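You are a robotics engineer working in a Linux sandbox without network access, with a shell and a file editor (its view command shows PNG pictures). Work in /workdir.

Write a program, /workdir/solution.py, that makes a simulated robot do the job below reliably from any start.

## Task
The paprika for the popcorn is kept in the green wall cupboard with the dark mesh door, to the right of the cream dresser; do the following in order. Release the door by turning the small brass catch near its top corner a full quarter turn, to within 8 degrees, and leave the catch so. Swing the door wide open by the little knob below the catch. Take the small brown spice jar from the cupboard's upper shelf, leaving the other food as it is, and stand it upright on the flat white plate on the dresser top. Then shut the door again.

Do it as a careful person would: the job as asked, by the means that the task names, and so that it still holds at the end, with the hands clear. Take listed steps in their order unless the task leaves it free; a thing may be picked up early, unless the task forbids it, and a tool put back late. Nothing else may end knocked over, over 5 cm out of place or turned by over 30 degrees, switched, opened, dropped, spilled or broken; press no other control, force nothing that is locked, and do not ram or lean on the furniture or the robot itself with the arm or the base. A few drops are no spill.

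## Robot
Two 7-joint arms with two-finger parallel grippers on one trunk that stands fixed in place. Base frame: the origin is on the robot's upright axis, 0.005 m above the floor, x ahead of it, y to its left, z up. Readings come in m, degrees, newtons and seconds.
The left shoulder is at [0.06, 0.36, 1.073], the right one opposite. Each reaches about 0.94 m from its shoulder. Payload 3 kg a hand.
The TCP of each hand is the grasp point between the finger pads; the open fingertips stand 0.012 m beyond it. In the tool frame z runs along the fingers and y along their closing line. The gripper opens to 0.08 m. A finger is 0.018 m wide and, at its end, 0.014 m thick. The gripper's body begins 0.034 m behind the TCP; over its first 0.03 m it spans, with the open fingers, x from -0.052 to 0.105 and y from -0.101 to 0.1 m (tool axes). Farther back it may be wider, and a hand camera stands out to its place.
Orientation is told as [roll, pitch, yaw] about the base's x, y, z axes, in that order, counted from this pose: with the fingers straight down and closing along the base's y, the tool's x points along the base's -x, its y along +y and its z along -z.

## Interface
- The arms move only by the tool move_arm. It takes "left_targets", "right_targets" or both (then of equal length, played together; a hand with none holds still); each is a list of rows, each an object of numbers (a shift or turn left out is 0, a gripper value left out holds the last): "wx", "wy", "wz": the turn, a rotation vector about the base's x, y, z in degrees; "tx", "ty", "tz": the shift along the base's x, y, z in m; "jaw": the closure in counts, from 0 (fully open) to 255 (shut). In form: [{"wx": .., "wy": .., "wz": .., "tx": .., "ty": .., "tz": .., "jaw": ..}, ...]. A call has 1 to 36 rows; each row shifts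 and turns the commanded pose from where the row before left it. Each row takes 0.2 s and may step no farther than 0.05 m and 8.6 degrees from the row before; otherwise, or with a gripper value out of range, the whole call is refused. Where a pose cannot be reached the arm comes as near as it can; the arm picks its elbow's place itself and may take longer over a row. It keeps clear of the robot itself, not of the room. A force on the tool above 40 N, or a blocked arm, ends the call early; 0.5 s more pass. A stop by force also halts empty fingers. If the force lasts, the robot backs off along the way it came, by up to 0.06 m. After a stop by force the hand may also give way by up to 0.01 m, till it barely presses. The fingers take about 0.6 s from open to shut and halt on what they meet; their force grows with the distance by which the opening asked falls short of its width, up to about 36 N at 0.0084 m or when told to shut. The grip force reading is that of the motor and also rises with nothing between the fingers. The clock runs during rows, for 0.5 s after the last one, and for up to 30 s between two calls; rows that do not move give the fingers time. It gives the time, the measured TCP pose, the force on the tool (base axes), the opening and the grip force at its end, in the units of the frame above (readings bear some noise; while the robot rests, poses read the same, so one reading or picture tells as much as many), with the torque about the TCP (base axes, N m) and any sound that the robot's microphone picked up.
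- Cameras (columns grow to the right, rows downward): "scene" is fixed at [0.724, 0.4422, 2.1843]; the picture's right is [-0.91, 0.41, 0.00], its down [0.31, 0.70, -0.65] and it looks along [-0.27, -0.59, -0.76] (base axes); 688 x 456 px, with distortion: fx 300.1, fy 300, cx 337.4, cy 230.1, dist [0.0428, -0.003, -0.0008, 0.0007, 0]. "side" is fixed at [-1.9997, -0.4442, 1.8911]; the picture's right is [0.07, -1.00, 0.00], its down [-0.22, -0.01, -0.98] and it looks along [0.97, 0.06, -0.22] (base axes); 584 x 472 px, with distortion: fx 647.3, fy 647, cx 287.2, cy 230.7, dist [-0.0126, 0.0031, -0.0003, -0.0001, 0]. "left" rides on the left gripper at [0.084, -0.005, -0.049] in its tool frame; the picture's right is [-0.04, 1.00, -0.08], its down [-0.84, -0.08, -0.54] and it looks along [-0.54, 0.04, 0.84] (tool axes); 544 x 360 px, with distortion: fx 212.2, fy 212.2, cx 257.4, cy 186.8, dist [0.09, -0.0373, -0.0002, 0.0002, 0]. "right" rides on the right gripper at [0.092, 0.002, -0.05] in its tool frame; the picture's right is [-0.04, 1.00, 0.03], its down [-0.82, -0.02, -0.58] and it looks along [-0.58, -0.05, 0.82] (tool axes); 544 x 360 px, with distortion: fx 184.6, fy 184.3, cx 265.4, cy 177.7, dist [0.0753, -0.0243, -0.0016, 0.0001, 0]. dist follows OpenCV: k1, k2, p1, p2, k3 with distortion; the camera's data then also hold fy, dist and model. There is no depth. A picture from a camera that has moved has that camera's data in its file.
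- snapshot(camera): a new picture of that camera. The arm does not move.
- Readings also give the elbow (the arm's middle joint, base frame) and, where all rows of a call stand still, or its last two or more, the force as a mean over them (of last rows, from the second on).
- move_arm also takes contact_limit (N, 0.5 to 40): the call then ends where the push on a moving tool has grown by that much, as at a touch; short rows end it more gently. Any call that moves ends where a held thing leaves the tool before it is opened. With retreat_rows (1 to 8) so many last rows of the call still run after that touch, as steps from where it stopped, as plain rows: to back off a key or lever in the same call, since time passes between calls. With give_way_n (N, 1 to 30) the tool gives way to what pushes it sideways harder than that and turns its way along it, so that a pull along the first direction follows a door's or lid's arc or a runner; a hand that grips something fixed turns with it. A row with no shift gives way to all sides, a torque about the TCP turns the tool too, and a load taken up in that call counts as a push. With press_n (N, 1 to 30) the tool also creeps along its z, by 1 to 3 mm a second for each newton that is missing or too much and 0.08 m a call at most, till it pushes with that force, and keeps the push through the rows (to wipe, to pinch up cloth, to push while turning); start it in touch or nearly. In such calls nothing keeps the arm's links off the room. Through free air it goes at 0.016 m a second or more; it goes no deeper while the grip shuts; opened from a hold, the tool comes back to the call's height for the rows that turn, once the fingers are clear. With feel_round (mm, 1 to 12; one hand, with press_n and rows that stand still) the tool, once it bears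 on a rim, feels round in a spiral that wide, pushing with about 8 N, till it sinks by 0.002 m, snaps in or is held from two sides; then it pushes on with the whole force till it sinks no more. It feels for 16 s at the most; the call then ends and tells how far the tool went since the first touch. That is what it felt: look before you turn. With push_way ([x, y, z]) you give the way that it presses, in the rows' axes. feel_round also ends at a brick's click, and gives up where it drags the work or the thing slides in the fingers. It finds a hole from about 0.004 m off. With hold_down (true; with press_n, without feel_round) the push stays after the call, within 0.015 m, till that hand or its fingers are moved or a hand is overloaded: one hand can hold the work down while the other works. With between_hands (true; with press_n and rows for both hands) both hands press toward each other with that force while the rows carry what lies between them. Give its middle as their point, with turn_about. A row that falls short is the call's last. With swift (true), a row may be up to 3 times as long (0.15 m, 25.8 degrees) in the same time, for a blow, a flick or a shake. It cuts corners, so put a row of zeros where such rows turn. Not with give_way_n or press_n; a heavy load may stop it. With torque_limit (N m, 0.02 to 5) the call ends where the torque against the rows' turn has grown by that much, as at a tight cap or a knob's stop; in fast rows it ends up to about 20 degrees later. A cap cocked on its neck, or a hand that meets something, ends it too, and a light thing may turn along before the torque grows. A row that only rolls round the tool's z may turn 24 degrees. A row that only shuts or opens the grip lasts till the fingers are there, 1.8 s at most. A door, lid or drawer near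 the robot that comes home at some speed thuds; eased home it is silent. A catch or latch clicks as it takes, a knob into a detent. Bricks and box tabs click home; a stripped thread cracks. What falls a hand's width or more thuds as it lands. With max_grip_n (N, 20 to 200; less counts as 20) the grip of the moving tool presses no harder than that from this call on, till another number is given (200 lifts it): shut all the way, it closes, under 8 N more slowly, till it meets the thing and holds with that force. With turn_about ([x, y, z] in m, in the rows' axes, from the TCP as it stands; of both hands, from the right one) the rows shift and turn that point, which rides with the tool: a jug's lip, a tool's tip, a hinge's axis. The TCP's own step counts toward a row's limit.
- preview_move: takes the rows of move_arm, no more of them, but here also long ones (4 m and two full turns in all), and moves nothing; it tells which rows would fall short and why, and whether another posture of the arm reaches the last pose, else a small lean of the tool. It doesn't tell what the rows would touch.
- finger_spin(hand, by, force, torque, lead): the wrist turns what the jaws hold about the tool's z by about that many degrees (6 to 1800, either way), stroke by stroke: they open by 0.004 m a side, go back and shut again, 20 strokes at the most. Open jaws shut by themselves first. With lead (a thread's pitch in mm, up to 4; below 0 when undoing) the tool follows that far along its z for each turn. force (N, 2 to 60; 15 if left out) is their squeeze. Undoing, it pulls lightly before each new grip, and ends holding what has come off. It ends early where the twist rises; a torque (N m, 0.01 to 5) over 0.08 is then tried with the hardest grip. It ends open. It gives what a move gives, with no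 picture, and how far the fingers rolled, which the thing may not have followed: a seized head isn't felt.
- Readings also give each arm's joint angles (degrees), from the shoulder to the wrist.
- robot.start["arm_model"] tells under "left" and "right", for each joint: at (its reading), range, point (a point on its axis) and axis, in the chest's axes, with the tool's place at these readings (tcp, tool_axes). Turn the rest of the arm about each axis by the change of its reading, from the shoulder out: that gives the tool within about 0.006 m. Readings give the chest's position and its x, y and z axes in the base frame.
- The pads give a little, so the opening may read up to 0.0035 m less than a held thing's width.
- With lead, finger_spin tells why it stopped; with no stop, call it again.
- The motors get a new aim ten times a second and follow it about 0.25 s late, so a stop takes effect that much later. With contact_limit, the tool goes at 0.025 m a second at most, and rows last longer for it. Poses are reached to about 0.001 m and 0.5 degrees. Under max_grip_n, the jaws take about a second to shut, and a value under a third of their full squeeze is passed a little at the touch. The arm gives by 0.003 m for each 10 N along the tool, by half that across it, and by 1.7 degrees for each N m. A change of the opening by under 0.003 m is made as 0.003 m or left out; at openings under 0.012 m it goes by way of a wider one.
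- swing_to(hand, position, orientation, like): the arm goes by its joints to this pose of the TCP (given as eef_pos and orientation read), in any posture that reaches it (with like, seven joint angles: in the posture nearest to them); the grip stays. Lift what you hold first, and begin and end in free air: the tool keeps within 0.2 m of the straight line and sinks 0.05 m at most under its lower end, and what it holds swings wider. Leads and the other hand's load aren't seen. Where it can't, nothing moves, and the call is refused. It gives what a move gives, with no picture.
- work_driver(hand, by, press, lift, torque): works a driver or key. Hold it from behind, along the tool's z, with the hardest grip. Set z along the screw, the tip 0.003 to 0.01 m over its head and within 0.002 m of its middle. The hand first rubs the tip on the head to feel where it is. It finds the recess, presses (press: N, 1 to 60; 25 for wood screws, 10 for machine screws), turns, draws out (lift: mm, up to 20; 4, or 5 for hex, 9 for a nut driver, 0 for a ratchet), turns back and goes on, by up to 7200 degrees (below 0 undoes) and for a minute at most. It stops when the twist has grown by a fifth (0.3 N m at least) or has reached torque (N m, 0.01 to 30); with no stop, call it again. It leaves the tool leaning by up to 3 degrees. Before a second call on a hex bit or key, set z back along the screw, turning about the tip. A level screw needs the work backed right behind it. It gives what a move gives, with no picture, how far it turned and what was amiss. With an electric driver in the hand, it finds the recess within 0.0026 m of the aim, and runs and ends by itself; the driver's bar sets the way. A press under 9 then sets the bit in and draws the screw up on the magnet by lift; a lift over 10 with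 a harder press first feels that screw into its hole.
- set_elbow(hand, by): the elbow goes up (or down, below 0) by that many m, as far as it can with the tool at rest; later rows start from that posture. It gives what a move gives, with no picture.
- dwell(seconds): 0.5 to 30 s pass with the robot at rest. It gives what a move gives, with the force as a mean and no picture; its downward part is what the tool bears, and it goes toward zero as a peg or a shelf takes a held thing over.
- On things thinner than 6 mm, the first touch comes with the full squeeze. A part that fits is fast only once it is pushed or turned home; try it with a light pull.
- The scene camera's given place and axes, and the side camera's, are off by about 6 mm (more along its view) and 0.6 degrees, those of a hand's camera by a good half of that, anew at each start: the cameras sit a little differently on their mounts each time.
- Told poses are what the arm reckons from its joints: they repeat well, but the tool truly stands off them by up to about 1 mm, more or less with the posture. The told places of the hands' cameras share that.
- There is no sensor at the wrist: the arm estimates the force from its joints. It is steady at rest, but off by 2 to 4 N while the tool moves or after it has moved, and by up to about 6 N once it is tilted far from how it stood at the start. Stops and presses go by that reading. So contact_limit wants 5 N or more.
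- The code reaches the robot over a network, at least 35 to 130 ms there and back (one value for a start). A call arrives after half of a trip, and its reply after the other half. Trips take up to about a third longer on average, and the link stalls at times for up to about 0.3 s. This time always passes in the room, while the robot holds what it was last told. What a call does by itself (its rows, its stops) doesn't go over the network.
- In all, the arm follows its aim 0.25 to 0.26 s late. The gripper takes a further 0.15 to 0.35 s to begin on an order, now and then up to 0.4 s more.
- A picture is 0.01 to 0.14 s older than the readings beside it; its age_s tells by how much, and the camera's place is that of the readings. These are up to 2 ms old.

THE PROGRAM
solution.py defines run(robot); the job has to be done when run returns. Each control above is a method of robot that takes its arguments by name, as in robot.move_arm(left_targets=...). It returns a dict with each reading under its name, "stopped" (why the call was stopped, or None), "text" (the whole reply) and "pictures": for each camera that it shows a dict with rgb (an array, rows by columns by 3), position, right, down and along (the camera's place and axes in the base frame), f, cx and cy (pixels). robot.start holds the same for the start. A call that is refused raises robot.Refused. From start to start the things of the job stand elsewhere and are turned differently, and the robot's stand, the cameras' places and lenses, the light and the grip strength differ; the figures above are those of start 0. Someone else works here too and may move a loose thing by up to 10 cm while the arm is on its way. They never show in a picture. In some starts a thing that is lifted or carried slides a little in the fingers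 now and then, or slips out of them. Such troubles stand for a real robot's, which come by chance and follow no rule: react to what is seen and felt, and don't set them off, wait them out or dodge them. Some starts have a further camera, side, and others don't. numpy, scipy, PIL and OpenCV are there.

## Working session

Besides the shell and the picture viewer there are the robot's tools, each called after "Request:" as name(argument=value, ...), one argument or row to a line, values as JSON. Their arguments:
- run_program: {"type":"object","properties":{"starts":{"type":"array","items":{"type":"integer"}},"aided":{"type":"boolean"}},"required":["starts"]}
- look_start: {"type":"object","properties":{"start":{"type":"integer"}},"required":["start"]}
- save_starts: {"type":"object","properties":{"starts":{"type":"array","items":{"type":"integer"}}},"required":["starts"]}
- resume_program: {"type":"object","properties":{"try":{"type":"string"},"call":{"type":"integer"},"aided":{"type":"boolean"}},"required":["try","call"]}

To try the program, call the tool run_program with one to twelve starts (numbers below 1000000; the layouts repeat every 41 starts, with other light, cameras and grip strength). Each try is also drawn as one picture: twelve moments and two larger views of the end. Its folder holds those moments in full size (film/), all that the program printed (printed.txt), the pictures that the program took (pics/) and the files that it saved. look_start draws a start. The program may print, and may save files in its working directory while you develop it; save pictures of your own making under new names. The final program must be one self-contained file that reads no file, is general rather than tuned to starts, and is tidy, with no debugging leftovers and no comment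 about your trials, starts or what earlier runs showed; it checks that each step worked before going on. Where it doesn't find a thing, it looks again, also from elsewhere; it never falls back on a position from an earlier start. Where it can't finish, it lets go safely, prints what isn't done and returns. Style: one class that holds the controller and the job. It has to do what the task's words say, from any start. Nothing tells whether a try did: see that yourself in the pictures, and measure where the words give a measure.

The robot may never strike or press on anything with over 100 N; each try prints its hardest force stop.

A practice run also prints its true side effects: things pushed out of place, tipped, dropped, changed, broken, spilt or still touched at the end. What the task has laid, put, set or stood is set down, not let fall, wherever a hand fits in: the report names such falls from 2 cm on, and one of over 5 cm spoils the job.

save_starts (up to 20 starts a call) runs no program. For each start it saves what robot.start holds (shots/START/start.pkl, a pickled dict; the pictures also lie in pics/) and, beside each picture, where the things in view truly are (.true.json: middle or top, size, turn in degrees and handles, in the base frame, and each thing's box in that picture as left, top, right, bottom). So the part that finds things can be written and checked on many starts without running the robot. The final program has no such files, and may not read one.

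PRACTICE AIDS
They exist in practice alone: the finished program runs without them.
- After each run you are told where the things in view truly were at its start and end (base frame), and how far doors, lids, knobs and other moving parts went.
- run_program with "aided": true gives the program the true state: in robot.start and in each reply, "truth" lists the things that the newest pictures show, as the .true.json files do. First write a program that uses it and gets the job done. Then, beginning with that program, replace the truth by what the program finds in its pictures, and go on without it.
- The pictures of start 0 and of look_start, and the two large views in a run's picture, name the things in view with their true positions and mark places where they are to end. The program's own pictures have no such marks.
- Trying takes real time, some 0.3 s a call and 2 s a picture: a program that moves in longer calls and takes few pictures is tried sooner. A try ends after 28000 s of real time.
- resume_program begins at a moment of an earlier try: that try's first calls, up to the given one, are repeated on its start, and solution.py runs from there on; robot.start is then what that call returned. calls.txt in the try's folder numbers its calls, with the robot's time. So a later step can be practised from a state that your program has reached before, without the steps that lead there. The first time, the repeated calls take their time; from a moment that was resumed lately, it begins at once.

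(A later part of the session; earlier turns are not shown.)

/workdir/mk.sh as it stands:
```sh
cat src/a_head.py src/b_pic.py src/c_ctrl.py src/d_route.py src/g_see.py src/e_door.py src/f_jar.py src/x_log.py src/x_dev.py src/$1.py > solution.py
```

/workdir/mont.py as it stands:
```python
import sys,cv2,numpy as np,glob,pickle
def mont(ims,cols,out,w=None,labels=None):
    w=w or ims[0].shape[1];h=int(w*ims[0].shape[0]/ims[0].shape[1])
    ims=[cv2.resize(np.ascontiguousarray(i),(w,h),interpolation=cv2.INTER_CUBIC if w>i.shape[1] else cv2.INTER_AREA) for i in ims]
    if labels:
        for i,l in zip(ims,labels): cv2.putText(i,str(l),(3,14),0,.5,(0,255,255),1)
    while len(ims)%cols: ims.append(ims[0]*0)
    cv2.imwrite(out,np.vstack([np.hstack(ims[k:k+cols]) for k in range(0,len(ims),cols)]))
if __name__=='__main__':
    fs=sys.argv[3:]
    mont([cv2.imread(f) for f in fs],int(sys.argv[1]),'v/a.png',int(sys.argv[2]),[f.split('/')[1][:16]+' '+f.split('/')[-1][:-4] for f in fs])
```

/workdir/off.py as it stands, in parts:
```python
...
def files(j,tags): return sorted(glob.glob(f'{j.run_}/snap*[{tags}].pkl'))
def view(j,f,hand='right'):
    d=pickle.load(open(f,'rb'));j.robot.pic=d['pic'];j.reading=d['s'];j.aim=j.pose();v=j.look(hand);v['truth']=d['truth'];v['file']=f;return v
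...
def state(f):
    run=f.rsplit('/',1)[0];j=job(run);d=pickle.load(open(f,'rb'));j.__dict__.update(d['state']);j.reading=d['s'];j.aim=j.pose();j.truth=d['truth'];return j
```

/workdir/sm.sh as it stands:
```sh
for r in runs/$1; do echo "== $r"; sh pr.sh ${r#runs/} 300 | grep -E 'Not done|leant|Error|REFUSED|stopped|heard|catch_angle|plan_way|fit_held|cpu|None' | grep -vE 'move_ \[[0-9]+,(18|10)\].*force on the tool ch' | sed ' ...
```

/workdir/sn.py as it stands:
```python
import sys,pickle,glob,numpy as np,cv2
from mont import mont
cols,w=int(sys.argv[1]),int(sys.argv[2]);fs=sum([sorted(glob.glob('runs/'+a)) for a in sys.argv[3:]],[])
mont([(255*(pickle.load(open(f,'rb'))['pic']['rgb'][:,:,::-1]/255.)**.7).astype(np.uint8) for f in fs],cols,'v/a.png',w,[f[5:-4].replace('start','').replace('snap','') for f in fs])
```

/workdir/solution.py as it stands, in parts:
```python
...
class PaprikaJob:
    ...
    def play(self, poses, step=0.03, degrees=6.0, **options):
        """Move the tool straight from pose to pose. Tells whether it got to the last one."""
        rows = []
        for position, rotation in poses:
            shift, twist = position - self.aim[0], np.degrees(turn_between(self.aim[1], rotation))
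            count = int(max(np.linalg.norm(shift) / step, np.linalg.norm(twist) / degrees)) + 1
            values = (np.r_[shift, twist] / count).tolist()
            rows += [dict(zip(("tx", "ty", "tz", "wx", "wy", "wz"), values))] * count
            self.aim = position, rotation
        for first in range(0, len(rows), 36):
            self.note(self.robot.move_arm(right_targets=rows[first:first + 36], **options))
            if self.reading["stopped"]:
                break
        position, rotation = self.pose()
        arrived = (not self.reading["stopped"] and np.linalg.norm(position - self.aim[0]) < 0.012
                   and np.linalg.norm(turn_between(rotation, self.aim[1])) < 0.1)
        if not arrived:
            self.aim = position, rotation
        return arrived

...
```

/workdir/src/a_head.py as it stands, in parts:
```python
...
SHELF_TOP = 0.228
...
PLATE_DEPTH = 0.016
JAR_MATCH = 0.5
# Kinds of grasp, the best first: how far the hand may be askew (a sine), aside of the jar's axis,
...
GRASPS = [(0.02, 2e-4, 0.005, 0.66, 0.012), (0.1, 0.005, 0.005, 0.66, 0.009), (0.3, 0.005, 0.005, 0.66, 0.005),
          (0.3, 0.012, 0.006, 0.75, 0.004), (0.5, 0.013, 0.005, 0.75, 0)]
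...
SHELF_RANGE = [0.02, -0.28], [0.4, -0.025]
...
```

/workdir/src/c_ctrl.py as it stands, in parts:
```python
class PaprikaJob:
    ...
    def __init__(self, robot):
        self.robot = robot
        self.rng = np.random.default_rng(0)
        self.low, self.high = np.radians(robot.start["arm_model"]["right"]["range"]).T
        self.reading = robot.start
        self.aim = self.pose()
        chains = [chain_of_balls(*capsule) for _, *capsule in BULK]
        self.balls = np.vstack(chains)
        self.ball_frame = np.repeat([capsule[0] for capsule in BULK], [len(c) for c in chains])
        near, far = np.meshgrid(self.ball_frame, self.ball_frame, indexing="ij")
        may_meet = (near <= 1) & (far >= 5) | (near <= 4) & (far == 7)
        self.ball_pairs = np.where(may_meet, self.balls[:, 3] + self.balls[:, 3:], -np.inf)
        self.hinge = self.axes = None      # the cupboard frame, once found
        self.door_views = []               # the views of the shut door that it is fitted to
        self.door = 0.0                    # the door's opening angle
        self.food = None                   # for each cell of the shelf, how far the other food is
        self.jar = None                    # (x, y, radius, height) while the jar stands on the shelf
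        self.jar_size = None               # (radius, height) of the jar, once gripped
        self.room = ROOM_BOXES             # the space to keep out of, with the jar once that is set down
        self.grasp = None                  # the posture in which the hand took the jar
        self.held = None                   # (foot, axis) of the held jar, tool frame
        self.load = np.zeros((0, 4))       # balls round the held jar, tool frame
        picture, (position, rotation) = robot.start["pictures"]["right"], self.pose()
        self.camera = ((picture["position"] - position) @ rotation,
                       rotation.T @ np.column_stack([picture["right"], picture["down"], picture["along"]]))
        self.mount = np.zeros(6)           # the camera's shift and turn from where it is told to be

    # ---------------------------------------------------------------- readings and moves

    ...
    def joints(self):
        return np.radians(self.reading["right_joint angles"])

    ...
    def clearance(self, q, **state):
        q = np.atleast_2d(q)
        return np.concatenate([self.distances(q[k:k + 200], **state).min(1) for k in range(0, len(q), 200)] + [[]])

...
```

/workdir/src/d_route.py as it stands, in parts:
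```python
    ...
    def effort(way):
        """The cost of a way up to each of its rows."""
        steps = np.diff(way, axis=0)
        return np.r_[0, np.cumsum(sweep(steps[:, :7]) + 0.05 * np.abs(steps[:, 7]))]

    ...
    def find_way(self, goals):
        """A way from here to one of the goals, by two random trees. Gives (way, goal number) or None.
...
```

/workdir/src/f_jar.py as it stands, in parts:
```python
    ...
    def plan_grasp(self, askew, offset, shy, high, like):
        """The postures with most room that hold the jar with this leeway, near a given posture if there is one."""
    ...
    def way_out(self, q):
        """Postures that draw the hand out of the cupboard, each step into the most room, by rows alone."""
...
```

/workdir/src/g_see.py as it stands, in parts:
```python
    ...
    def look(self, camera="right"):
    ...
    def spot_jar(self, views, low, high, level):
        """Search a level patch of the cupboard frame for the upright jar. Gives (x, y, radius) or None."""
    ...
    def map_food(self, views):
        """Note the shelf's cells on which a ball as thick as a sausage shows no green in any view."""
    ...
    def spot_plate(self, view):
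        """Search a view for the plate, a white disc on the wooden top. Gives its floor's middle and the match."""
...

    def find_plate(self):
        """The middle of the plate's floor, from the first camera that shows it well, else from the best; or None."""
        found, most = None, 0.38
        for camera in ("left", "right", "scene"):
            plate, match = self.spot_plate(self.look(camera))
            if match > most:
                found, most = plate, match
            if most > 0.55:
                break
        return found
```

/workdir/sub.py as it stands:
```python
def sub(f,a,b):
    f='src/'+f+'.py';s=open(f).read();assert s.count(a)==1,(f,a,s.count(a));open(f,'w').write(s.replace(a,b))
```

```bash
cd /workdir && cp solution.py final_v2.py && sh mk.sh x_t6; awk '($2>125 && $2<160)||($2>330&&$2<360)' runs/039_start36/calls.txt | tr '\n' ';'; echo; awk '$2>100' runs/039_start33/calls.txt | tr '\n' ';' | sed 's/move_arm/m/g; s/ s / /g'; cat dev.py | head -30
```

```text
46 125.8 s move_arm;47 129.4 s move_arm;48 132.6 s move_arm;49 135.8 s move_arm;50 136.8 s set_elbow;51 139.6 s move_arm;52 142.2 s move_arm;53 144.6 s set_elbow;54 151.3 s move_arm;55 155.4 s move_arm;56 159.2 s move_arm;127 330.9 s set_elbow;128 331.8 s set_elbow;129 331.9 s snapshot;130 334.8 s move_arm;131 335.8 s set_elbow;132 338.2 s move_arm;133 339.2 s set_elbow;134 339.2 s snapshot;135 341.5 s move_arm;136 342.4 s set_elbow;137 342.5 s snapshot;138 344.6 s move_arm;139 345.7 s move_arm;140 346.6 s set_elbow;141 348.4 s move_arm;142 349.3 s set_elbow;143 351.1 s move_arm;144 351.9 s move_arm;145 353.9 s move_arm;146 357.1 s move_arm;147 358.1 s set_elbow;
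33 100.6 m;34 101.8 set_elbow;35 102.6 m;36 103.4 m;37 104.4 set_elbow;38 104.5 snapshot;39 109.1 m;40 110.7 m;41 113.2 m;42 115.5 m;43 118.0 m;44 120.1 m;45 122.3 m;46 124.6 m;47 126.2 m;48 127.4 m;49 127.5 snapshot;50 130.4 m;51 134.7 m;52 137.1 m;53 138.1 set_elbow;54 139.6 m;55 140.6 set_elbow;56 144.4 m;57 148.1 m;58 151.7 m;59 155.3 m;60 159.1 m;61 159.9 m;62 160.0 snapshot;63 161.7 m;64 161.8 snapshot;65 192.9 m;66 194.6 m;67 209.7 m;68 211.9 m;69 213.1 set_elbow;70 217.3 m;71 221.9 m;72 226.2 m;73 229.4 m;74 230.4 m;75 230.5 snapshot;76 234.6 m;77 236.1 m;78 238.5 m;79 240.9 m;80 243.1 m;81 245.3 m;82 247.5 m;83 249.7 m;84 251.3 m;85 252.5 m;86 252.6 snapshot;87 255.2 m;88 259.7 m;89 260.9 set_elbow;90 263.3 m;91 263.4 snapshot;92 267.6 m;93 269.4 m;94 270.2 m;95 273.7 m;96 275.3 m;97 276.5 m;98 276.6 snapshot;99 284.7 m;100 284.8 snapshot;101 286.6 m;import numpy as np, cv2, pickle, json, glob
from scipy.spatial.transform import Rotation as Rot
from kin import project
from mont import mont
np.set_printoptions(precision=4,suppress=True,linewidth=200)
def cup_from(things):
    t={x['name']:x for x in things};h=np.array(t['meat safe door']['pivot']);v=np.array(t['meat safe catch']['pivot'])-h
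    yaw=np.arctan2(v[1],v[0])-np.arctan2(-0.0205,0.407);return h,Rot.from_euler('z',yaw).as_matrix()
def cup(i): return cup_from(json.load(open(f'shots/{i}/pics/000_scene.true.json'))['things'])
def load(f):
    p=json.load(open(f[:-4]+'.json'));p['rgb']=cv2.imread(f)[:,:,::-1].copy()
    for k in('position','right','down','along','dist'):p[k]=np.array(p[k],float)
    return p
def local(p,h,C):
    p=dict(p);p['position']=C.T@(p['position']-h)
    for k in('right','down','along'):p[k]=C.T@p[k]
    return p
def rect(p,axis,val,a,b,res,tick,gam=.7):
    A=np.arange(a[0],a[1],res);B=np.arange(b[1],b[0],-res);AA,BB=np.meshgrid(A,B)
    P=np.insert(np.c_[AA.ravel(),BB.ravel()],axis,val,axis=1);uv,z=project(p,P)
    d=P-p['position'];uv[z/np.linalg.norm(d,axis=1)<.42]=-1
    uv=uv.reshape(*AA.shape,2).astype(np.float32)
    im=cv2.remap(np.ascontiguousarray(p['rgb'][:,:,::-1]),uv[...,0],uv[...,1],cv2.INTER_CUBIC);im=(255*(im/255.)**gam).astype(np.uint8);o=im.copy()
    for t in np.arange(np.ceil(a[0]/tick),a[1]/tick)*tick:
        u=int(round((t-a[0])/res));cv2.line(o,(u,0),(u,9999),(255,255,0),1)
    for t in np.arange(np.ceil(b[0]/tick),b[1]/tick)*tick:
        v=int(round((b[1]-t)/res));cv2.line(o,(0,v),(9999,v),(255,255,0),1)
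    im=cv2.addWeighted(im,.8,o,.2,0)
    for t in np.arange(np.ceil(a[0]/tick),a[1]/tick)*tick: cv2.putText(im,f'{t*100:.0f}',(int((t-a[0])/res)+1,10),0,.35,(0,255,255))
    for t in np.arange(np.ceil(b[0]/tick),b[1]/tick)*tick: cv2.putText(im,f'{t*100:.0f}',(1,int((b[1]-t)/res)-1),0,.35,(0,255,255))
```

Request:
save_starts(
  starts=[31,32,33,34,35,36,37,38,39,40],
)

```text
shots/31: start.pkl, pics/000_scene.true.json, pics/000_right.true.json, pics/000_left.true.json, pics/000_side.true.json
shots/32: start.pkl, pics/000_scene.true.json, pics/000_right.true.json, pics/000_left.true.json, pics/000_side.true.json
shots/33: start.pkl, pics/000_scene.true.json, pics/000_right.true.json, pics/000_left.true.json, pics/000_side.true.json
shots/34: start.pkl, pics/000_scene.true.json, pics/000_right.true.json, pics/000_left.true.json, pics/000_side.true.json
shots/35: start.pkl, pics/000_scene.true.json, pics/000_right.true.json, pics/000_left.true.json, pics/000_side.true.json
shots/36: start.pkl, pics/000_scene.true.json, pics/000_right.true.json, pics/000_left.true.json, pics/000_side.true.json
shots/37: start.pkl, pics/000_scene.true.json, pics/000_right.true.json, pics/000_left.true.json, pics/000_side.true.json
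shots/38: start.pkl, pics/000_scene.true.json, pics/000_right.true.json, pics/000_left.true.json, pics/000_side.true.json
shots/39: start.pkl, pics/000_scene.true.json, pics/000_right.true.json, pics/000_left.true.json, pics/000_side.true.json
shots/40: start.pkl, pics/000_scene.true.json, pics/000_right.true.json, pics/000_left.true.json, pics/000_side.true.json
```

Request:
run_program(
  starts=[33,36,39],
  aided=true,
)

```text
start 33: the program ran to its end; ended at 284 s after 102 calls; force stops 0; side effects: none; picture: runs/041_start33/film.png
truly, at the start (base frame, m): meat safe catch middle [0.525, -0.835, 1.49], turned to -0.0 degrees (shut 0.0, open 90.0); meat safe door middle [0.328, -0.834, 1.41], turned to 0.0 degrees (shut 0.0, open 105.0); spice jar middle [0.427, -0.883, 1.456], turned 43.0 degrees; enamel plate middle [0.646, 0.035, 0.86], turned -6.0 degrees; cheese wheel middle [0.26, -1.021, 1.245], turned 169.0 degrees; grater crank middle [0.71, 0.41, 0.938], turned to 0.0 degrees (shut 0.0, open 360.0); lard pot middle [0.967, 0.426, 1.428], turned -96.0 degrees; ham sandwich middle [0.428, -0.962, 1.223]; lard pot lid middle [0.967, 0.426, 1.443], turned -96.0 degrees; dry salami middle [0.43, -0.952, 1.439], turned 167.0 degrees
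truly, at the end (base frame, m): meat safe catch middle [0.54, -0.837, 1.506], turned to 90.0 degrees (shut 0.0, open 90.0); meat safe door middle [0.328, -0.834, 1.41], turned to -0.0 degrees (shut 0.0, open 105.0); spice jar middle [0.427, -0.883, 1.456], turned 43.0 degrees; enamel plate middle [0.646, 0.035, 0.86], turned -6.0 degrees; dry salami middle [0.43, -0.952, 1.439], turned 167.0 degrees; grater crank middle [0.71, 0.41, 0.938], turned to 0.0 degrees (shut 0.0, open 360.0); dry salami middle [0.397, -1.021, 1.439], turned 173.0 degrees; ham sandwich middle [0.428, -0.962, 1.223]; lard pot middle [0.967, 0.426, 1.428], turned -96.0 degrees; lard pot lid middle [0.967, 0.426, 1.443], turned -96.0 degrees; napkin ring drawer middle [0.851, -0.608, 1.306], slid to 0.0 (shut 0.0, open 0.122); tea ball drawer middle [0.838, -0.72, 1.306], slid to 0.0 (shut 0.0, open 0.122)
truly, parts that move: meat safe catch turns from 0 (shut) to 90 (open) degrees: -0 at the start, -0 to 90 on the way, 90 at the end; meat safe door turns from 0 (shut) to 105 (open) degrees: 0 at the start, 0 to 100.9 on the way, -0 at the end; grater crank turns from 0 (shut) to 360 (open) degrees: 0 at the start, 0 to 0 on the way, 0 at the end; dial scale pan slides from 0 (shut) to 30 (open) mm: 0 at the start, 0 to 0 on the way, 0 at the end; egg cup drawer slides from 0 (shut) to 122 (open) mm: 0 at the start, 0 to 0 on the way, 0 at the end; cake candle drawer slides from 0 (shut) to 122 (open) mm: 0 at the start, 0 to 0 on the way, 0 at the end; napkin ring drawer slides from 0 (shut) to 122 (open) mm: 0 at the start, 0 to 0 on the way, 0 at the end; tea ball drawer slides from 0 (shut) to 122 (open) mm: 0 at the start, 0 to 0 on the way, 0 at the end

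start 36: the program ran to its end; ended at 455 s after 218 calls; force stops 0; side effects: none; picture: runs/041_start36/film.png
truly, at the start (base frame, m): meat safe catch middle [0.659, -0.767, 1.499], turned to -0.0 degrees (shut 0.0, open 90.0); meat safe door middle [0.462, -0.782, 1.419], turned to 0.0 degrees (shut 0.0, open 105.0); spice jar middle [0.325, -0.903, 1.467], turned -22.0 degrees; enamel plate middle [0.682, 0.054, 0.869], turned 175.0 degrees; dial scale pan middle [0.786, -0.463, 1.057], slid to 0.0 (shut 0.0, open 0.03); enamel mug middle [0.903, -0.303, 1.439], turned 171.0 degrees; grater crank middle [0.74, 0.489, 0.947], turned to 0.0 degrees (shut 0.0, open 360.0); napkin ring drawer middle [0.964, -0.514, 1.315], slid to 0.0 (shut 0.0, open 0.122); dial scale middle [0.787, -0.463, 0.939], turned -92.0 degrees; toothpick drawer middle [0.975, -0.175, 1.315], slid to 0.0 (shut 0.0, open 0.122)
truly, at the end (base frame, m): meat safe catch middle [0.674, -0.768, 1.514], turned to 90.0 degrees (shut 0.0, open 90.0); meat safe door middle [0.462, -0.782, 1.419], turned to -0.0 degrees (shut 0.0, open 105.0); spice jar middle [0.332, -0.911, 1.467], turned -21.0 degrees; enamel plate middle [0.682, 0.054, 0.869], turned 175.0 degrees; dry salami middle [0.569, -0.869, 1.448], turned -176.0 degrees; grater crank middle [0.74, 0.489, 0.947], turned to 0.0 degrees (shut 0.0, open 360.0); ham sandwich middle [0.573, -0.902, 1.232]; dry salami middle [0.547, -0.963, 1.448], turned 178.0 degrees; napkin ring drawer middle [0.964, -0.514, 1.315], slid to 0.0 (shut 0.0, open 0.122); enamel mug middle [0.903, -0.303, 1.439], turned 171.0 degrees; tea ball drawer middle [0.961, -0.627, 1.315], slid to 0.0 (shut 0.0, open 0.122)
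truly, parts that move: meat safe catch turns from 0 (shut) to 90 (open) degrees: -0 at the start, -0 to 90 on the way, 90 at the end; meat safe door turns from 0 (shut) to 105 (open) degrees: 0 at the start, 0 to 105 on the way, -0 at the end; dial scale pan slides from 0 (shut) to 30 (open) mm: 0 at the start, 0 to 0 on the way, 0 at the end; grater crank turns from 0 (shut) to 360 (open) degrees: 0 at the start, 0 to 0 on the way, 0 at the end; napkin ring drawer slides from 0 (shut) to 122 (open) mm: 0 at the start, 0 to 0 on the way, 0 at the end; toothpick drawer slides from 0 (shut) to 122 (open) mm: 0 at the start, 0 to 0 on the way, 0 at the end; tea ball drawer slides from 0 (shut) to 122 (open) mm: 0 at the start, 0 to 0 on the way, 0 at the end; calendar weekday dial turns from 0 (shut) to 270 (open) degrees: 2.7 at the start, 2.7 to 2.7 on the way, 2.7 at the end

start 39: the program ran to its end; ended at 235 s after 91 calls; force stops 0; side effects: none; picture: runs/041_start39/film.png
truly, at the start (base frame, m): meat safe catch middle [0.655, -0.781, 1.494], turned to -0.0 degrees (shut 0.0, open 90.0); meat safe door middle [0.459, -0.798, 1.414], turned to 0.0 degrees (shut 0.0, open 105.0); spice jar middle [0.306, -0.937, 1.462], turned 46.0 degrees; enamel plate middle [0.698, 0.096, 0.864], turned -1.0 degrees; cheese wheel middle [0.351, -0.905, 1.248], turned 137.0 degrees; grater crank middle [0.728, 0.476, 0.942], turned to 0.0 degrees (shut 0.0, open 360.0); sandwich press lid middle [-0.067, -0.77, 0.937], turned to -0.0 degrees (shut 0.0, open 100.0)
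truly, at the end (base frame, m): meat safe catch middle [0.67, -0.782, 1.509], turned to 90.0 degrees (shut 0.0, open 90.0); meat safe door middle [0.459, -0.798, 1.414], turned to -0.0 degrees (shut 0.0, open 105.0); spice jar middle [0.306, -0.937, 1.462], turned 46.0 degrees; enamel plate middle [0.698, 0.096, 0.864], turned -1.0 degrees; dry salami middle [0.536, -0.877, 1.444], turned -162.0 degrees; ham sandwich middle [0.571, -0.916, 1.227]; grater crank middle [0.728, 0.476, 0.942], turned to 0.0 degrees (shut 0.0, open 360.0); dry salami middle [0.546, -0.978, 1.444], turned 179.0 degrees; napkin ring drawer middle [0.959, -0.526, 1.31], slid to 0.0 (shut 0.0, open 0.122); tea ball drawer middle [0.957, -0.638, 1.31], slid to 0.0 (shut 0.0, open 0.122); cheese wheel middle [0.351, -0.905, 1.248], turned 137.0 degrees
truly, parts that move: meat safe catch turns from 0 (shut) to 90 (open) degrees: -0 at the start, -0 to 90 on the way, 90 at the end; meat safe door turns from 0 (shut) to 105 (open) degrees: 0 at the start, 0 to 105 on the way, -0 at the end; grater crank turns from 0 (shut) to 360 (open) degrees: 0 at the start, 0 to 0 on the way, 0 at the end; sandwich press lid turns from 0 (shut) to 100 (open) degrees: -0 at the start, -0 to -0 on the way, -0 at the end; tea ball drawer slides from 0 (shut) to 122 (open) mm: 0 at the start, 0 to 0 on the way, 0 at the end; napkin ring drawer slides from 0 (shut) to 122 (open) mm: 0 at the start, 0 to 0 on the way, 0 at the end; calendar weekday dial turns from 0 (shut) to 270 (open) degrees: 84 at the start, 84 to 84 on the way, 84 at the end; calendar month dial turns from 0 (shut) to 308 (open) degrees: 291.1 at the start, 291.1 to 291.1 on the way, 291.1 at the end
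```

```bash
cd /workdir && sh sm.sh '041_*'; cat pr.sh; grep -E 'spot_jar|fit_jar|plan_way|find_way|true jar' runs/041_start33/printed.txt | cut -c1-120;  python sn.py 2 544 '041*/snap0[6-9]S.pkl'
```

```text
== runs/041_start33
ca [1. 0.93];ca [89. 0.9];pw 0.0201 [ 0.9429 0.02 -0.3325];find_way None;find_way None;find_way None;find_way None;find_way None;find_way None;find_way None;find_way None;find_way None;find_way None;find_way None;find_way None;Not done: stand the jar on the plate (the arm found no free way).;ca [87. 0.79];cpu 231.743015654;
== runs/041_start36
ca [0. 0.94];ca [89. 0.9];pw 0.0076 [ 0.9448 -0.3 -0.1319];pw 0.0077 [ 0.9452 -0.3 -0.1287];pw 0.0090 [ 0.945 -0.3 -0.1304];pw 0.0089 [ 0.9451 -0.3 -0.1296];fit_held_jar 0.66 foot [ 0.0017 0.0068 -0.0006] swing 8;fit_held_jar 0.62 foot [ 0.0008 0.0035 -0.0014] swing 4;fit_held_jar 0.62 foot [-0. 0.0032 0.001 ] swing 3;fit_held_jar 0.63 foot [0.0001 0.0027 0.0025] swing 3;Not done: stand the jar on the plate (the plate wasn't found at rest).; 163 move_ [26,5] F[-0.4,1.9,1.0] g0.044 [90.0, 105.0] stopped in row 14 force; 209 move_ [14,18] F[-2.3,16.5,0.0] g0.0256 [90.0, -0.0] heard: click;ca [88. 0.85];cpu 59.966584948;
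== runs/041_start39
ca [-2. 0.93];ca [88. 0.87];Not done: stand the jar on the plate (the arm can't reach the jar without touching the cupboard).; 81 move_ [14,18] F[0.5,18.2,-3.2] g0.0257 [90.0, -0.0] heard: click;ca [83. 0.83];cpu 38.735732466;
sed 's/ t[0-9.]* / /; s/stops so far.*N //; s/; the commanded pose.*//; s/ *$//' runs/$1/printed.txt | cut -c1-${2:-200}
find_way 1.6
find_way 0.8
find_way 3.3
find_way 0.3
find_way 0.1
find_way 3.3
fit_jar [ 0.2992 -0.0461  0.0199  0.831 ]
spot_jar [ 0.2992 -0.0461  0.0199]
plan_way_in 0.0201 [ 0.9429  0.02   -0.3325]
find_way None
find_way None
find_way None
find_way None
find_way None
find_way None
find_way None
find_way None
find_way None
find_way None
find_way None
find_way None
find_way 2.6
find_way 0.7
find_way 0.1
find_way 0.7
```

View /workdir/v/a.png

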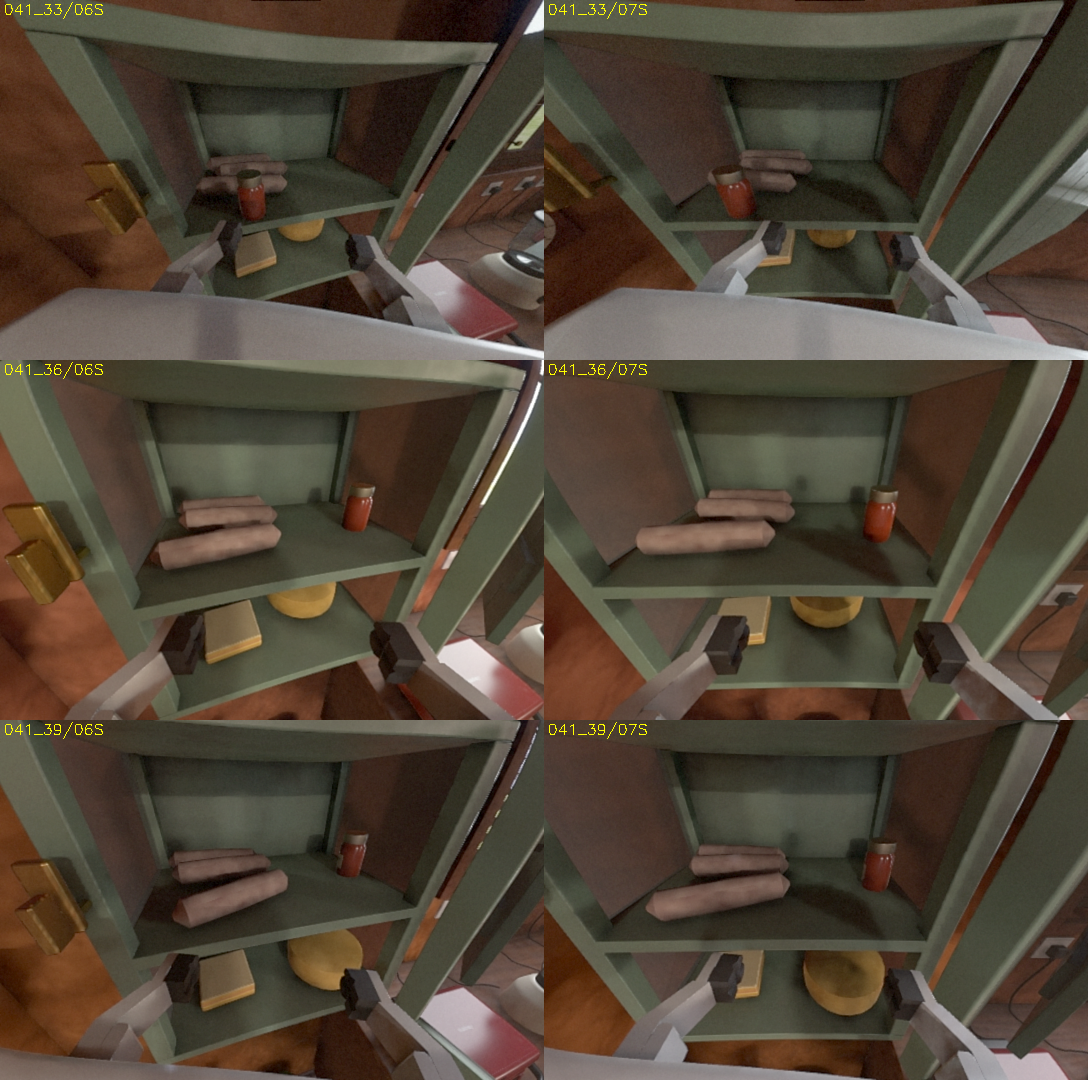

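```bash
cd /workdir && sh pr.sh 041_start36 190 | sed -n '/spot_plate/,/Not done/p' | sed 's/ T\[[^]]*\]//' | head -48;  python sn.py 3 440 '041_start36/snap1[1-6][PH].pkl'
```

```text
spot_plate 0.78 [0.6714 0.054  0.8644]
find_way 1.3
  95 move_ [11] p[0.6496,-0.4865,1.36] q[59,83,-116,91,4,67,-100] F[0.9,1.8,-1.6] g0.0442 [90.0, 105.0]
  96 move_ [10] p[0.5821,-0.2725,1.3098] q[89,83,-114,100,4,80,-90] F[1.9,1.1,-1.1] g0.0442 [90.0, 105.0]
  97 set_e [0.032251874663112634] p[0.5827,-0.2724,1.3098] q[91,77,-112,100,-2,80,-86] F[-0.3,1.5,-0.3] g0.0442 [90.0, 105.0]
  98 move_ [16] p[0.6678,0.0575,1.0064] q[94,84,-80,79,-5,62,-78] F[2.6,0.6,-0.7] g0.0442 [90.0, 105.0]
find_way 0.1
  99 set_e [-0.02197348389452713] p[0.6677,0.0577,1.0072] q[94,88,-84,79,2,62,-81] F[2.4,0.8,-1.3] g0.0442 [90.0, 105.0]
spot_plate 0.44 [0.677  0.066  0.8634]
spot_plate 0.36 [ 0.5686 -0.1049  0.8653]
spot_plate 0.91 [0.7016 0.0297 0.8653]
spot_plate 0.44 [0.6826 0.0563 0.8653]
spot_plate 0.36 [ 0.5684 -0.111   0.8653]
spot_plate 0.91 [0.7018 0.0285 0.8638]
find_way 0.0
  106 move_ [2] p[0.6986,0.0323,1.0066] q[91,84,-80,80,-4,57,-78] F[0.3,1.4,-0.7] g0.0442 [90.0, 105.0]
find_way 0.1
  107 set_e [-0.01347620460341514] p[0.6983,0.0327,1.0069] q[91,86,-82,80,-1,57,-80] F[2.2,1.6,-0.8] g0.0442 [90.0, 105.0]
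spot_plate 0.51 [0.6839 0.0607 0.8603]
spot_plate 0.32 [ 0.572  -0.0957  0.8639]
spot_plate 0.84 [0.7038 0.0305 0.8653]
true jar [ 0.409   0.8068 -0.2033] [-0.0108  0.0019  0.0075] 6
fit_held_jar 0.66 foot [ 0.0017  0.0068 -0.0006] swing 8
  112 move_ [3] p[0.699,0.0334,0.9667] q[89,85,-76,78,-7,58,-71] F[1.3,1.9,0.0] g0.0442 [90.0, 105.0]
  113 move_ [3,8] p[0.6988,0.0328,0.9467] q[88,86,-74,77,-9,58,-68] F[3,0.6,0.0] g0.0442 [90.0, 105.0]
spot_plate 0.57 [0.6771 0.0558 0.8653]
  115 move_ [4] p[0.6996,0.0333,1.0074] q[90,80,-76,79,-11,58,-71] F[2.3,-1.2,-1.5] g0.0442 [90.0, 105.0]
spot_plate 0.49 [0.6789 0.0621 0.8604]
spot_plate 0.32 [0.975  0.1756 0.8649]
spot_plate 0.83 [0.7041 0.0287 0.8626]
find_way 0.0
  119 move_ [1] p[0.6993,0.0323,1.005] q[90,80,-76,80,-11,57,-71] F[2.1,0.8,-0.5] g0.0442 [90.0, 105.0]
spot_plate 0.53 [0.6766 0.0636 0.8621]
spot_plate 0.32 [0.9629 0.1799 0.8653]
spot_plate 0.83 [0.7045 0.0272 0.8602]
true jar [ 0.411   0.8068 -0.2043] [-0.01    0.0014  0.0077] 3
fit_held_jar 0.62 foot [ 0.0008  0.0035 -0.0014] swing 4
  124 move_ [3] p[0.6999,0.032,0.963] q[89,84,-75,79,-9,56,-68] F[2.2,0.6,0.6] g0.0442 [90.0, 105.0]
  125 move_ [3,8] p[0.6997,0.0312,0.9433] q[89,86,-74,78,-9,56,-66] F[3.3,1.5,1.0] g0.0442 [90.0, 105.0]
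spot_plate 0.66 [0.6744 0.0545 0.8648]
  127 move_ [4] p[0.6999,0.0318,1.0029] q[90,81,-76,80,-11,56,-69] F[3.2,1.1,-3.0] g0.0442 [90.0, 105.0]
spot_plate 0.50 [0.6815 0.0636 0.865 ]
spot_plate 0.31 [ 0.6008 -0.0719  0.8632]
spot_plate 0.83 [0.7044 0.0269 0.8595]
find_way 0.0
spot_plate 0.51 [0.6814 0.0634 0.865 ]
spot_plate 0.31 [ 0.6121 -0.0766  0.8607]
spot_plate 0.83 [0.7043 0.0287 0.8622]
```

View /workdir/v/a.png

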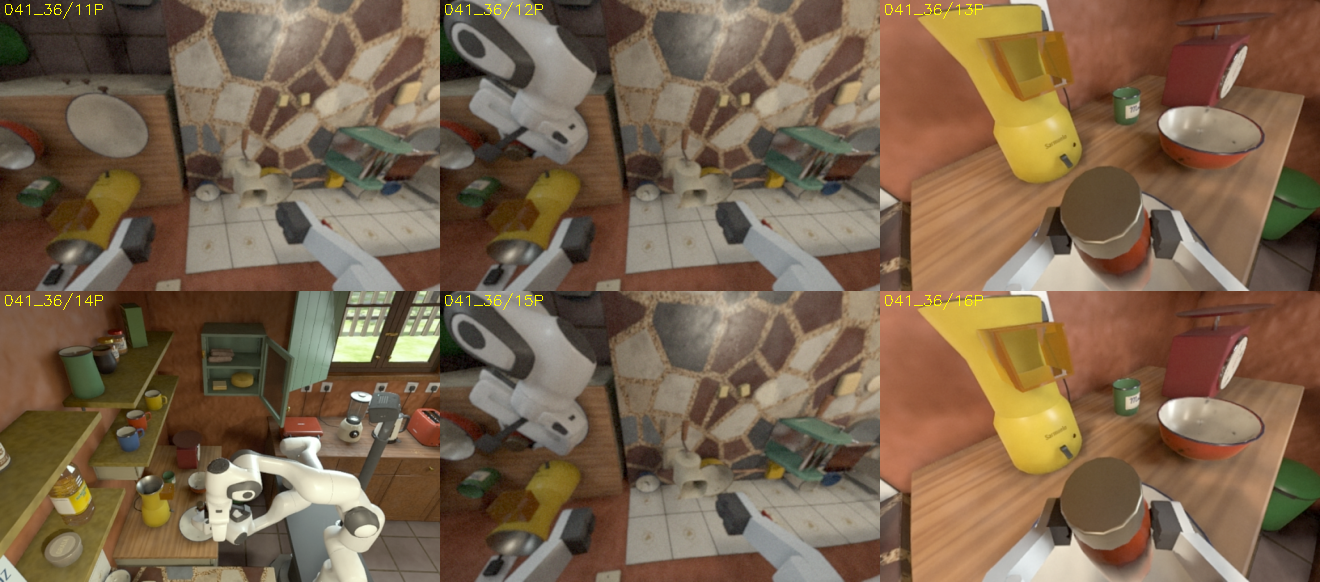

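```bash
cd /workdir && export OMP_NUM_THREADS=1 OPENBLAS_NUM_THREADS=1 && python - <<'E'
s=open('src/g_see.py').read();a=s.index('    def find_plate(')
s=s[:a]+'''    def find_plate(self):
        """The middle of the plate's floor, or None.

        The hands' cameras place it best. The scene camera is set right by them, and stands in where they see little.
        """
        near, (afar, afar_match) = map(self.spot_plate, [self.look("left"), self.look("scene")])
        if near[1] < PLATE_MATCH:
            near = max(near, self.spot_plate(self.look()), key=lambda sight: sight[1])
        found, match = near
        if match < min(PLATE_MATCH, afar_match):
            found, match = afar - self.scene_error, afar_match
        elif afar_match > 0.45 and np.linalg.norm(afar - found) < 0.06:
            self.scene_error = afar - found
        return found if match > 0.38 else None
'''
open('src/g_see.py','w').write(s)
from sub import sub
sub('a_head','JAR_MATCH = 0.5','JAR_MATCH, PLATE_MATCH = 0.5, 0.55')
sub('c_ctrl','''from where it is told to be
''','''from where it is told to be
        self.scene_error = np.zeros(3)     # how far off the scene camera sees the plate
''')
E
sh mk.sh x_t6; cat > q30.py <<'E'
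from off import *
np.set_printoptions(precision=3,suppress=True,linewidth=200)
j=state('runs/041_start33/snap07S.pkl');vs=[view(j,f) for f in files(j,'S')];jar=j.spot_jar(vs,*SHELF_RANGE,SHELF_TOP);j.jar=np.r_[jar,3.7*jar[2]];j.map_food(vs)
print(np.degrees(j.joints()),j.door)
for q in j.plan_grasp(*GRASPS[0][:4],None):
    w=j.way_out(q);t=time.time();f=j.find_way(w[-1:]);print(np.degrees(q).round(),np.degrees(w[-1]).round(),j.clearance(w).min(),f and j.effort(f[0])[-1],round(time.time()-t))
E
python q30.py; cat > solution.py <<'E'
def run(robot):
    print({k: v for k, v in robot.start.items() if k.startswith("right")})
E
```

```text
[-114.8  -58.9   35.4  130.8  -39.4   13.7 -109.8] 100.85019497265652
[  46.   32. -117.  101.   29.   24. -182.] [  55.   49. -128.  109.   32.   32. -172.] 0.020116737479215097 None 18
[  41.   32. -116.   95.   32.   39. -184.] [  51.   48. -129.  102.   33.   49. -172.] 0.019527020530270597 None 18
[-139.  -38.   65.  102.   40.   21. -185.] [-128.  -56.   55.  113.   41.   24. -179.] 0.01808778106284576 1.4184235766448487 1
[-139.  -38.   66.  103.   40.   19. -185.] [-128.  -56.   55.  114.   41.   22. -179.] 0.018273231827151494 1.3328899163072523 1
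[  49.   30. -117.  108.   16.    7. -170.] [  60.   45. -128.  115.   20.    9. -168.] 0.019457766970946096 None 18
[-140.  -41.   67.  112.   10.    2. -154.] [-129.  -60.   58.  123.   12.    4. -152.] 0.01832945941145822 0.6813770189337636 1
[  44.   32. -119.  111.  -25.   -8. -129.] [  56.   46. -131.  120.  -23.   -8. -126.] 0.020125491840670875 None 19
[ 33.  32. -97.  89. 117. -12.  94.] [  53.   42. -111.  103.  115.   -9.   85.] 0.0180375359125874 None 19
[ -10.   65. -139.   66.   95.  105. -193.] [   2.   72. -147.   82.   89.  113. -177.] 0.01504990630866086 None 18
[-146.  -38.   77.   94.  120.   -2.   96.] [-136.  -54.   68.  102.  126.   -7.   93.] 0.01236744853169646 1.5194016649552502 1
```

Request:
resume_program(
  try="039_start36",
  call=52,
)

```text
start 36: the program ran to its end; ended at 142 s after 0 calls; force stops 0; side effects: none; picture: runs/042_start36/film.png
truly, at the start (base frame, m): meat safe catch middle [0.659, -0.767, 1.499], turned to -0.0 degrees (shut 0.0, open 90.0); meat safe door middle [0.462, -0.782, 1.419], turned to 0.0 degrees (shut 0.0, open 105.0); spice jar middle [0.325, -0.903, 1.467], turned -22.0 degrees; enamel plate middle [0.682, 0.054, 0.869], turned 175.0 degrees; dial scale pan middle [0.786, -0.463, 1.057], slid to 0.0 (shut 0.0, open 0.03); enamel mug middle [0.903, -0.303, 1.439], turned 171.0 degrees; grater crank middle [0.74, 0.489, 0.947], turned to 0.0 degrees (shut 0.0, open 360.0); napkin ring drawer middle [0.964, -0.514, 1.315], slid to 0.0 (shut 0.0, open 0.122); dial scale middle [0.787, -0.463, 0.939], turned -92.0 degrees; toothpick drawer middle [0.975, -0.175, 1.315], slid to 0.0 (shut 0.0, open 0.122)
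truly, at the end (base frame, m): meat safe catch middle [0.674, -0.768, 1.514], turned to 90.0 degrees (shut 0.0, open 90.0); meat safe door middle [0.23, -0.575, 1.419], turned to 105.0 degrees (shut 0.0, open 105.0); spice jar middle [0.325, -0.903, 1.467], turned -22.0 degrees; enamel plate middle [0.682, 0.054, 0.869], turned 175.0 degrees; popcorn bowl middle [0.693, -0.21, 0.894], turned -2.0 degrees; grater crank middle [0.74, 0.489, 0.947], turned to 0.0 degrees (shut 0.0, open 360.0)
truly, parts that move: meat safe catch turns from 0 (shut) to 90 (open) degrees: -0 at the start, -0 to 90 on the way, 90 at the end; meat safe door turns from 0 (shut) to 105 (open) degrees: 0 at the start, 0 to 105 on the way, 105 at the end; dial scale pan slides from 0 (shut) to 30 (open) mm: 0 at the start, 0 to 0 on the way, 0 at the end; grater crank turns from 0 (shut) to 360 (open) degrees: 0 at the start, 0 to 0 on the way, 0 at the end; napkin ring drawer slides from 0 (shut) to 122 (open) mm: 0 at the start, 0 to 0 on the way, 0 at the end; toothpick drawer slides from 0 (shut) to 122 (open) mm: 0 at the start, 0 to 0 on the way, 0 at the end; tea ball drawer slides from 0 (shut) to 122 (open) mm: 0 at the start, 0 to 0 on the way, 0 at the end; calendar weekday dial turns from 0 (shut) to 270 (open) degrees: 2.7 at the start, 2.7 to 2.7 on the way, 2.7 at the end
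{'right_eef_pos': [0.2996, -0.1796, 0.9973], 'right_orientation': [60.7, -5.9, -132.3], 'right_wrist_force': [1.8, -0.7, -0.6], 'right_wrist_torque': [-0.12, 0.19, -0.06], 'right_finger_gap': 0.0795, 'right_gripper_force': 0.0, 'right_joint angles': [27.7, -30.6, 41.0, 164.1, -41.1, 68.4, -144.7], 'right_elbow': [-0.0601, -0.362, 1.377], "right joints allow a turn about the tool's z of": [320.0, -70.0]}
```

Request:
resume_program(
  try="039_start36",
  call=53,
)

```text
start 36: the program ran to its end; ended at 145 s after 0 calls; force stops 0; side effects: none; picture: runs/043_start36/film.png
truly, at the start (base frame, m): meat safe catch middle [0.659, -0.767, 1.499], turned to -0.0 degrees (shut 0.0, open 90.0); meat safe door middle [0.462, -0.782, 1.419], turned to 0.0 degrees (shut 0.0, open 105.0); spice jar middle [0.325, -0.903, 1.467], turned -22.0 degrees; enamel plate middle [0.682, 0.054, 0.869], turned 175.0 degrees; dial scale pan middle [0.786, -0.463, 1.057], slid to 0.0 (shut 0.0, open 0.03); enamel mug middle [0.903, -0.303, 1.439], turned 171.0 degrees; grater crank middle [0.74, 0.489, 0.947], turned to 0.0 degrees (shut 0.0, open 360.0); napkin ring drawer middle [0.964, -0.514, 1.315], slid to 0.0 (shut 0.0, open 0.122); dial scale middle [0.787, -0.463, 0.939], turned -92.0 degrees; toothpick drawer middle [0.975, -0.175, 1.315], slid to 0.0 (shut 0.0, open 0.122)
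truly, at the end (base frame, m): meat safe catch middle [0.674, -0.768, 1.514], turned to 90.0 degrees (shut 0.0, open 90.0); meat safe door middle [0.276, -0.571, 1.419], turned to 91.6 degrees (shut 0.0, open 105.0); spice jar middle [0.325, -0.903, 1.467], turned -22.0 degrees; enamel plate middle [0.682, 0.054, 0.869], turned 175.0 degrees; popcorn bowl middle [0.693, -0.21, 0.894], turned -2.0 degrees; grater crank middle [0.74, 0.489, 0.947], turned to 0.0 degrees (shut 0.0, open 360.0)
truly, parts that move: meat safe catch turns from 0 (shut) to 90 (open) degrees: -0 at the start, -0 to 90 on the way, 90 at the end; meat safe door turns from 0 (shut) to 105 (open) degrees: 0 at the start, 0 to 105 on the way, 91.6 at the end; dial scale pan slides from 0 (shut) to 30 (open) mm: 0 at the start, 0 to 0 on the way, 0 at the end; grater crank turns from 0 (shut) to 360 (open) degrees: 0 at the start, 0 to 0 on the way, 0 at the end; napkin ring drawer slides from 0 (shut) to 122 (open) mm: 0 at the start, 0 to 0 on the way, 0 at the end; toothpick drawer slides from 0 (shut) to 122 (open) mm: 0 at the start, 0 to 0 on the way, 0 at the end
{'right_eef_pos': [0.2997, -0.1793, 0.9978], 'right_orientation': [60.8, -5.8, -132.4], 'right_wrist_force': [1.1, 0.0, -0.6], 'right_wrist_torque': [-0.27, 0.14, 0.04], 'right_finger_gap': 0.0795, 'right_gripper_force': 0.0, 'right_joint angles': [102.0, -26.6, -32.9, 160.6, -60.7, 93.5, -127.6], 'right_elbow': [0.1199, -0.428, 1.387], 'right hand out of reach, approached as far as the arm can': 'row 1'}
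```

Request:
resume_program(
  try="039_start36",
  call=139,
)

```text
start 36: the program ran to its end; ended at 346 s after 0 calls; force stops 0; side effects: the hand isn't clear of spice; picture: runs/044_start36/film.png
truly, at the start (base frame, m): meat safe catch middle [0.659, -0.767, 1.499], turned to -0.0 degrees (shut 0.0, open 90.0); meat safe door middle [0.462, -0.782, 1.419], turned to 0.0 degrees (shut 0.0, open 105.0); spice jar middle [0.325, -0.903, 1.467], turned -22.0 degrees; enamel plate middle [0.682, 0.054, 0.869], turned 175.0 degrees; dial scale pan middle [0.786, -0.463, 1.057], slid to 0.0 (shut 0.0, open 0.03); enamel mug middle [0.903, -0.303, 1.439], turned 171.0 degrees; grater crank middle [0.74, 0.489, 0.947], turned to 0.0 degrees (shut 0.0, open 360.0); napkin ring drawer middle [0.964, -0.514, 1.315], slid to 0.0 (shut 0.0, open 0.122); dial scale middle [0.787, -0.463, 0.939], turned -92.0 degrees; toothpick drawer middle [0.975, -0.175, 1.315], slid to 0.0 (shut 0.0, open 0.122)
truly, at the end (base frame, m): meat safe catch middle [0.674, -0.768, 1.514], turned to 90.0 degrees (shut 0.0, open 90.0); meat safe door middle [0.264, -0.571, 1.419], turned to 95.1 degrees (shut 0.0, open 105.0); spice jar middle [0.318, -0.854, 1.467], turned -19.0 degrees; enamel plate middle [0.682, 0.054, 0.869], turned 175.0 degrees; dry salami middle [0.569, -0.869, 1.448], turned -176.0 degrees; dry salami middle [0.547, -0.963, 1.448], turned 178.0 degrees; cheese wheel middle [0.396, -0.962, 1.252], turned 146.0 degrees; dry salami middle [0.556, -1.025, 1.448], turned 176.0 degrees; ham sandwich middle [0.573, -0.902, 1.232]; grater crank middle [0.74, 0.489, 0.947], turned to 0.0 degrees (shut 0.0, open 360.0); left shutter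 middle [-0.061, -0.849, 1.649], turned to 146.4 degrees (shut 0.0, open 170.0)
truly, parts that move: meat safe catch turns from 0 (shut) to 90 (open) degrees: -0 at the start, -0 to 90 on the way, 90 at the end; meat safe door turns from 0 (shut) to 105 (open) degrees: 0 at the start, 0 to 105 on the way, 95.1 at the end; dial scale pan slides from 0 (shut) to 30 (open) mm: 0 at the start, 0 to 0 on the way, 0 at the end; grater crank turns from 0 (shut) to 360 (open) degrees: 0 at the start, 0 to 0 on the way, 0 at the end; napkin ring drawer slides from 0 (shut) to 122 (open) mm: 0 at the start, 0 to 0 on the way, 0 at the end; toothpick drawer slides from 0 (shut) to 122 (open) mm: 0 at the start, 0 to 0 on the way, 0 at the end; piping drawer slides from 0 (shut) to 122 (open) mm: 0 at the start, 0 to 0 on the way, 0 at the end; cake candle drawer slides from 0 (shut) to 122 (open) mm: 0 at the start, 0 to 0 on the way, 0 at the end
{'right_eef_pos': [0.3456, -0.833, 1.4719], 'right_orientation': [-38.5, 58.4, -12.8], 'right_wrist_force': [-0.8, 1.7, 0.5], 'right_wrist_torque': [0.23, 0.16, 0.05], 'right_finger_gap': 0.0795, 'right_gripper_force': 0.0, 'right_joint angles': [-7.1, 74.0, -137.0, 60.6, 33.2, 101.1, -117.4], 'right_elbow': [0.3379, -0.451, 1.218], "right joints allow a turn about the tool's z of": [240.0, -120.0]}
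```

Request:
resume_program(
  try="039_start36",
  call=140,
)

```text
start 36: the program ran to its end; ended at 347 s after 0 calls; force stops 0; side effects: the hand isn't clear of spice; picture: runs/045_start36/film.png
truly, at the start (base frame, m): meat safe catch middle [0.659, -0.767, 1.499], turned to -0.0 degrees (shut 0.0, open 90.0); meat safe door middle [0.462, -0.782, 1.419], turned to 0.0 degrees (shut 0.0, open 105.0); spice jar middle [0.325, -0.903, 1.467], turned -22.0 degrees; enamel plate middle [0.682, 0.054, 0.869], turned 175.0 degrees; dial scale pan middle [0.786, -0.463, 1.057], slid to 0.0 (shut 0.0, open 0.03); enamel mug middle [0.903, -0.303, 1.439], turned 171.0 degrees; grater crank middle [0.74, 0.489, 0.947], turned to 0.0 degrees (shut 0.0, open 360.0); napkin ring drawer middle [0.964, -0.514, 1.315], slid to 0.0 (shut 0.0, open 0.122); dial scale middle [0.787, -0.463, 0.939], turned -92.0 degrees; toothpick drawer middle [0.975, -0.175, 1.315], slid to 0.0 (shut 0.0, open 0.122)
truly, at the end (base frame, m): meat safe catch middle [0.674, -0.768, 1.514], turned to 90.0 degrees (shut 0.0, open 90.0); meat safe door middle [0.264, -0.571, 1.419], turned to 95.1 degrees (shut 0.0, open 105.0); spice jar middle [0.318, -0.854, 1.467], turned -19.0 degrees; enamel plate middle [0.682, 0.054, 0.869], turned 175.0 degrees; dry salami middle [0.569, -0.869, 1.448], turned -176.0 degrees; dry salami middle [0.547, -0.963, 1.448], turned 178.0 degrees; cheese wheel middle [0.396, -0.962, 1.252], turned 146.0 degrees; dry salami middle [0.556, -1.025, 1.448], turned 176.0 degrees; ham sandwich middle [0.573, -0.902, 1.232]; grater crank middle [0.74, 0.489, 0.947], turned to 0.0 degrees (shut 0.0, open 360.0); left shutter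 middle [-0.061, -0.849, 1.649], turned to 146.4 degrees (shut 0.0, open 170.0)
truly, parts that move: meat safe catch turns from 0 (shut) to 90 (open) degrees: -0 at the start, -0 to 90 on the way, 90 at the end; meat safe door turns from 0 (shut) to 105 (open) degrees: 0 at the start, 0 to 95.1 on the way, 95.1 at the end; dial scale pan slides from 0 (shut) to 30 (open) mm: 0 at the start, 0 to 0 on the way, 0 at the end; grater crank turns from 0 (shut) to 360 (open) degrees: 0 at the start, 0 to 0 on the way, 0 at the end; napkin ring drawer slides from 0 (shut) to 122 (open) mm: 0 at the start, 0 to 0 on the way, 0 at the end; toothpick drawer slides from 0 (shut) to 122 (open) mm: 0 at the start, 0 to 0 on the way, 0 at the end; left shutter turns from 0 (shut) to 170 (open) degrees: 146.4 at the start, 146.4 to 146.4 on the way, 146.4 at the end
{'right_eef_pos': [0.346, -0.8328, 1.4721], 'right_orientation': [-38.7, 58.4, -12.9], 'right_wrist_force': [-0.6, 2.6, -0.7], 'right_wrist_torque': [0.18, 0.1, -0.06], 'right_finger_gap': 0.0795, 'right_gripper_force': 0.0, 'right_joint angles': [-8.9, 75.5, -139.8, 60.4, 36.5, 102.1, -118.7], 'right_elbow': [0.3389, -0.457, 1.213]}
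```

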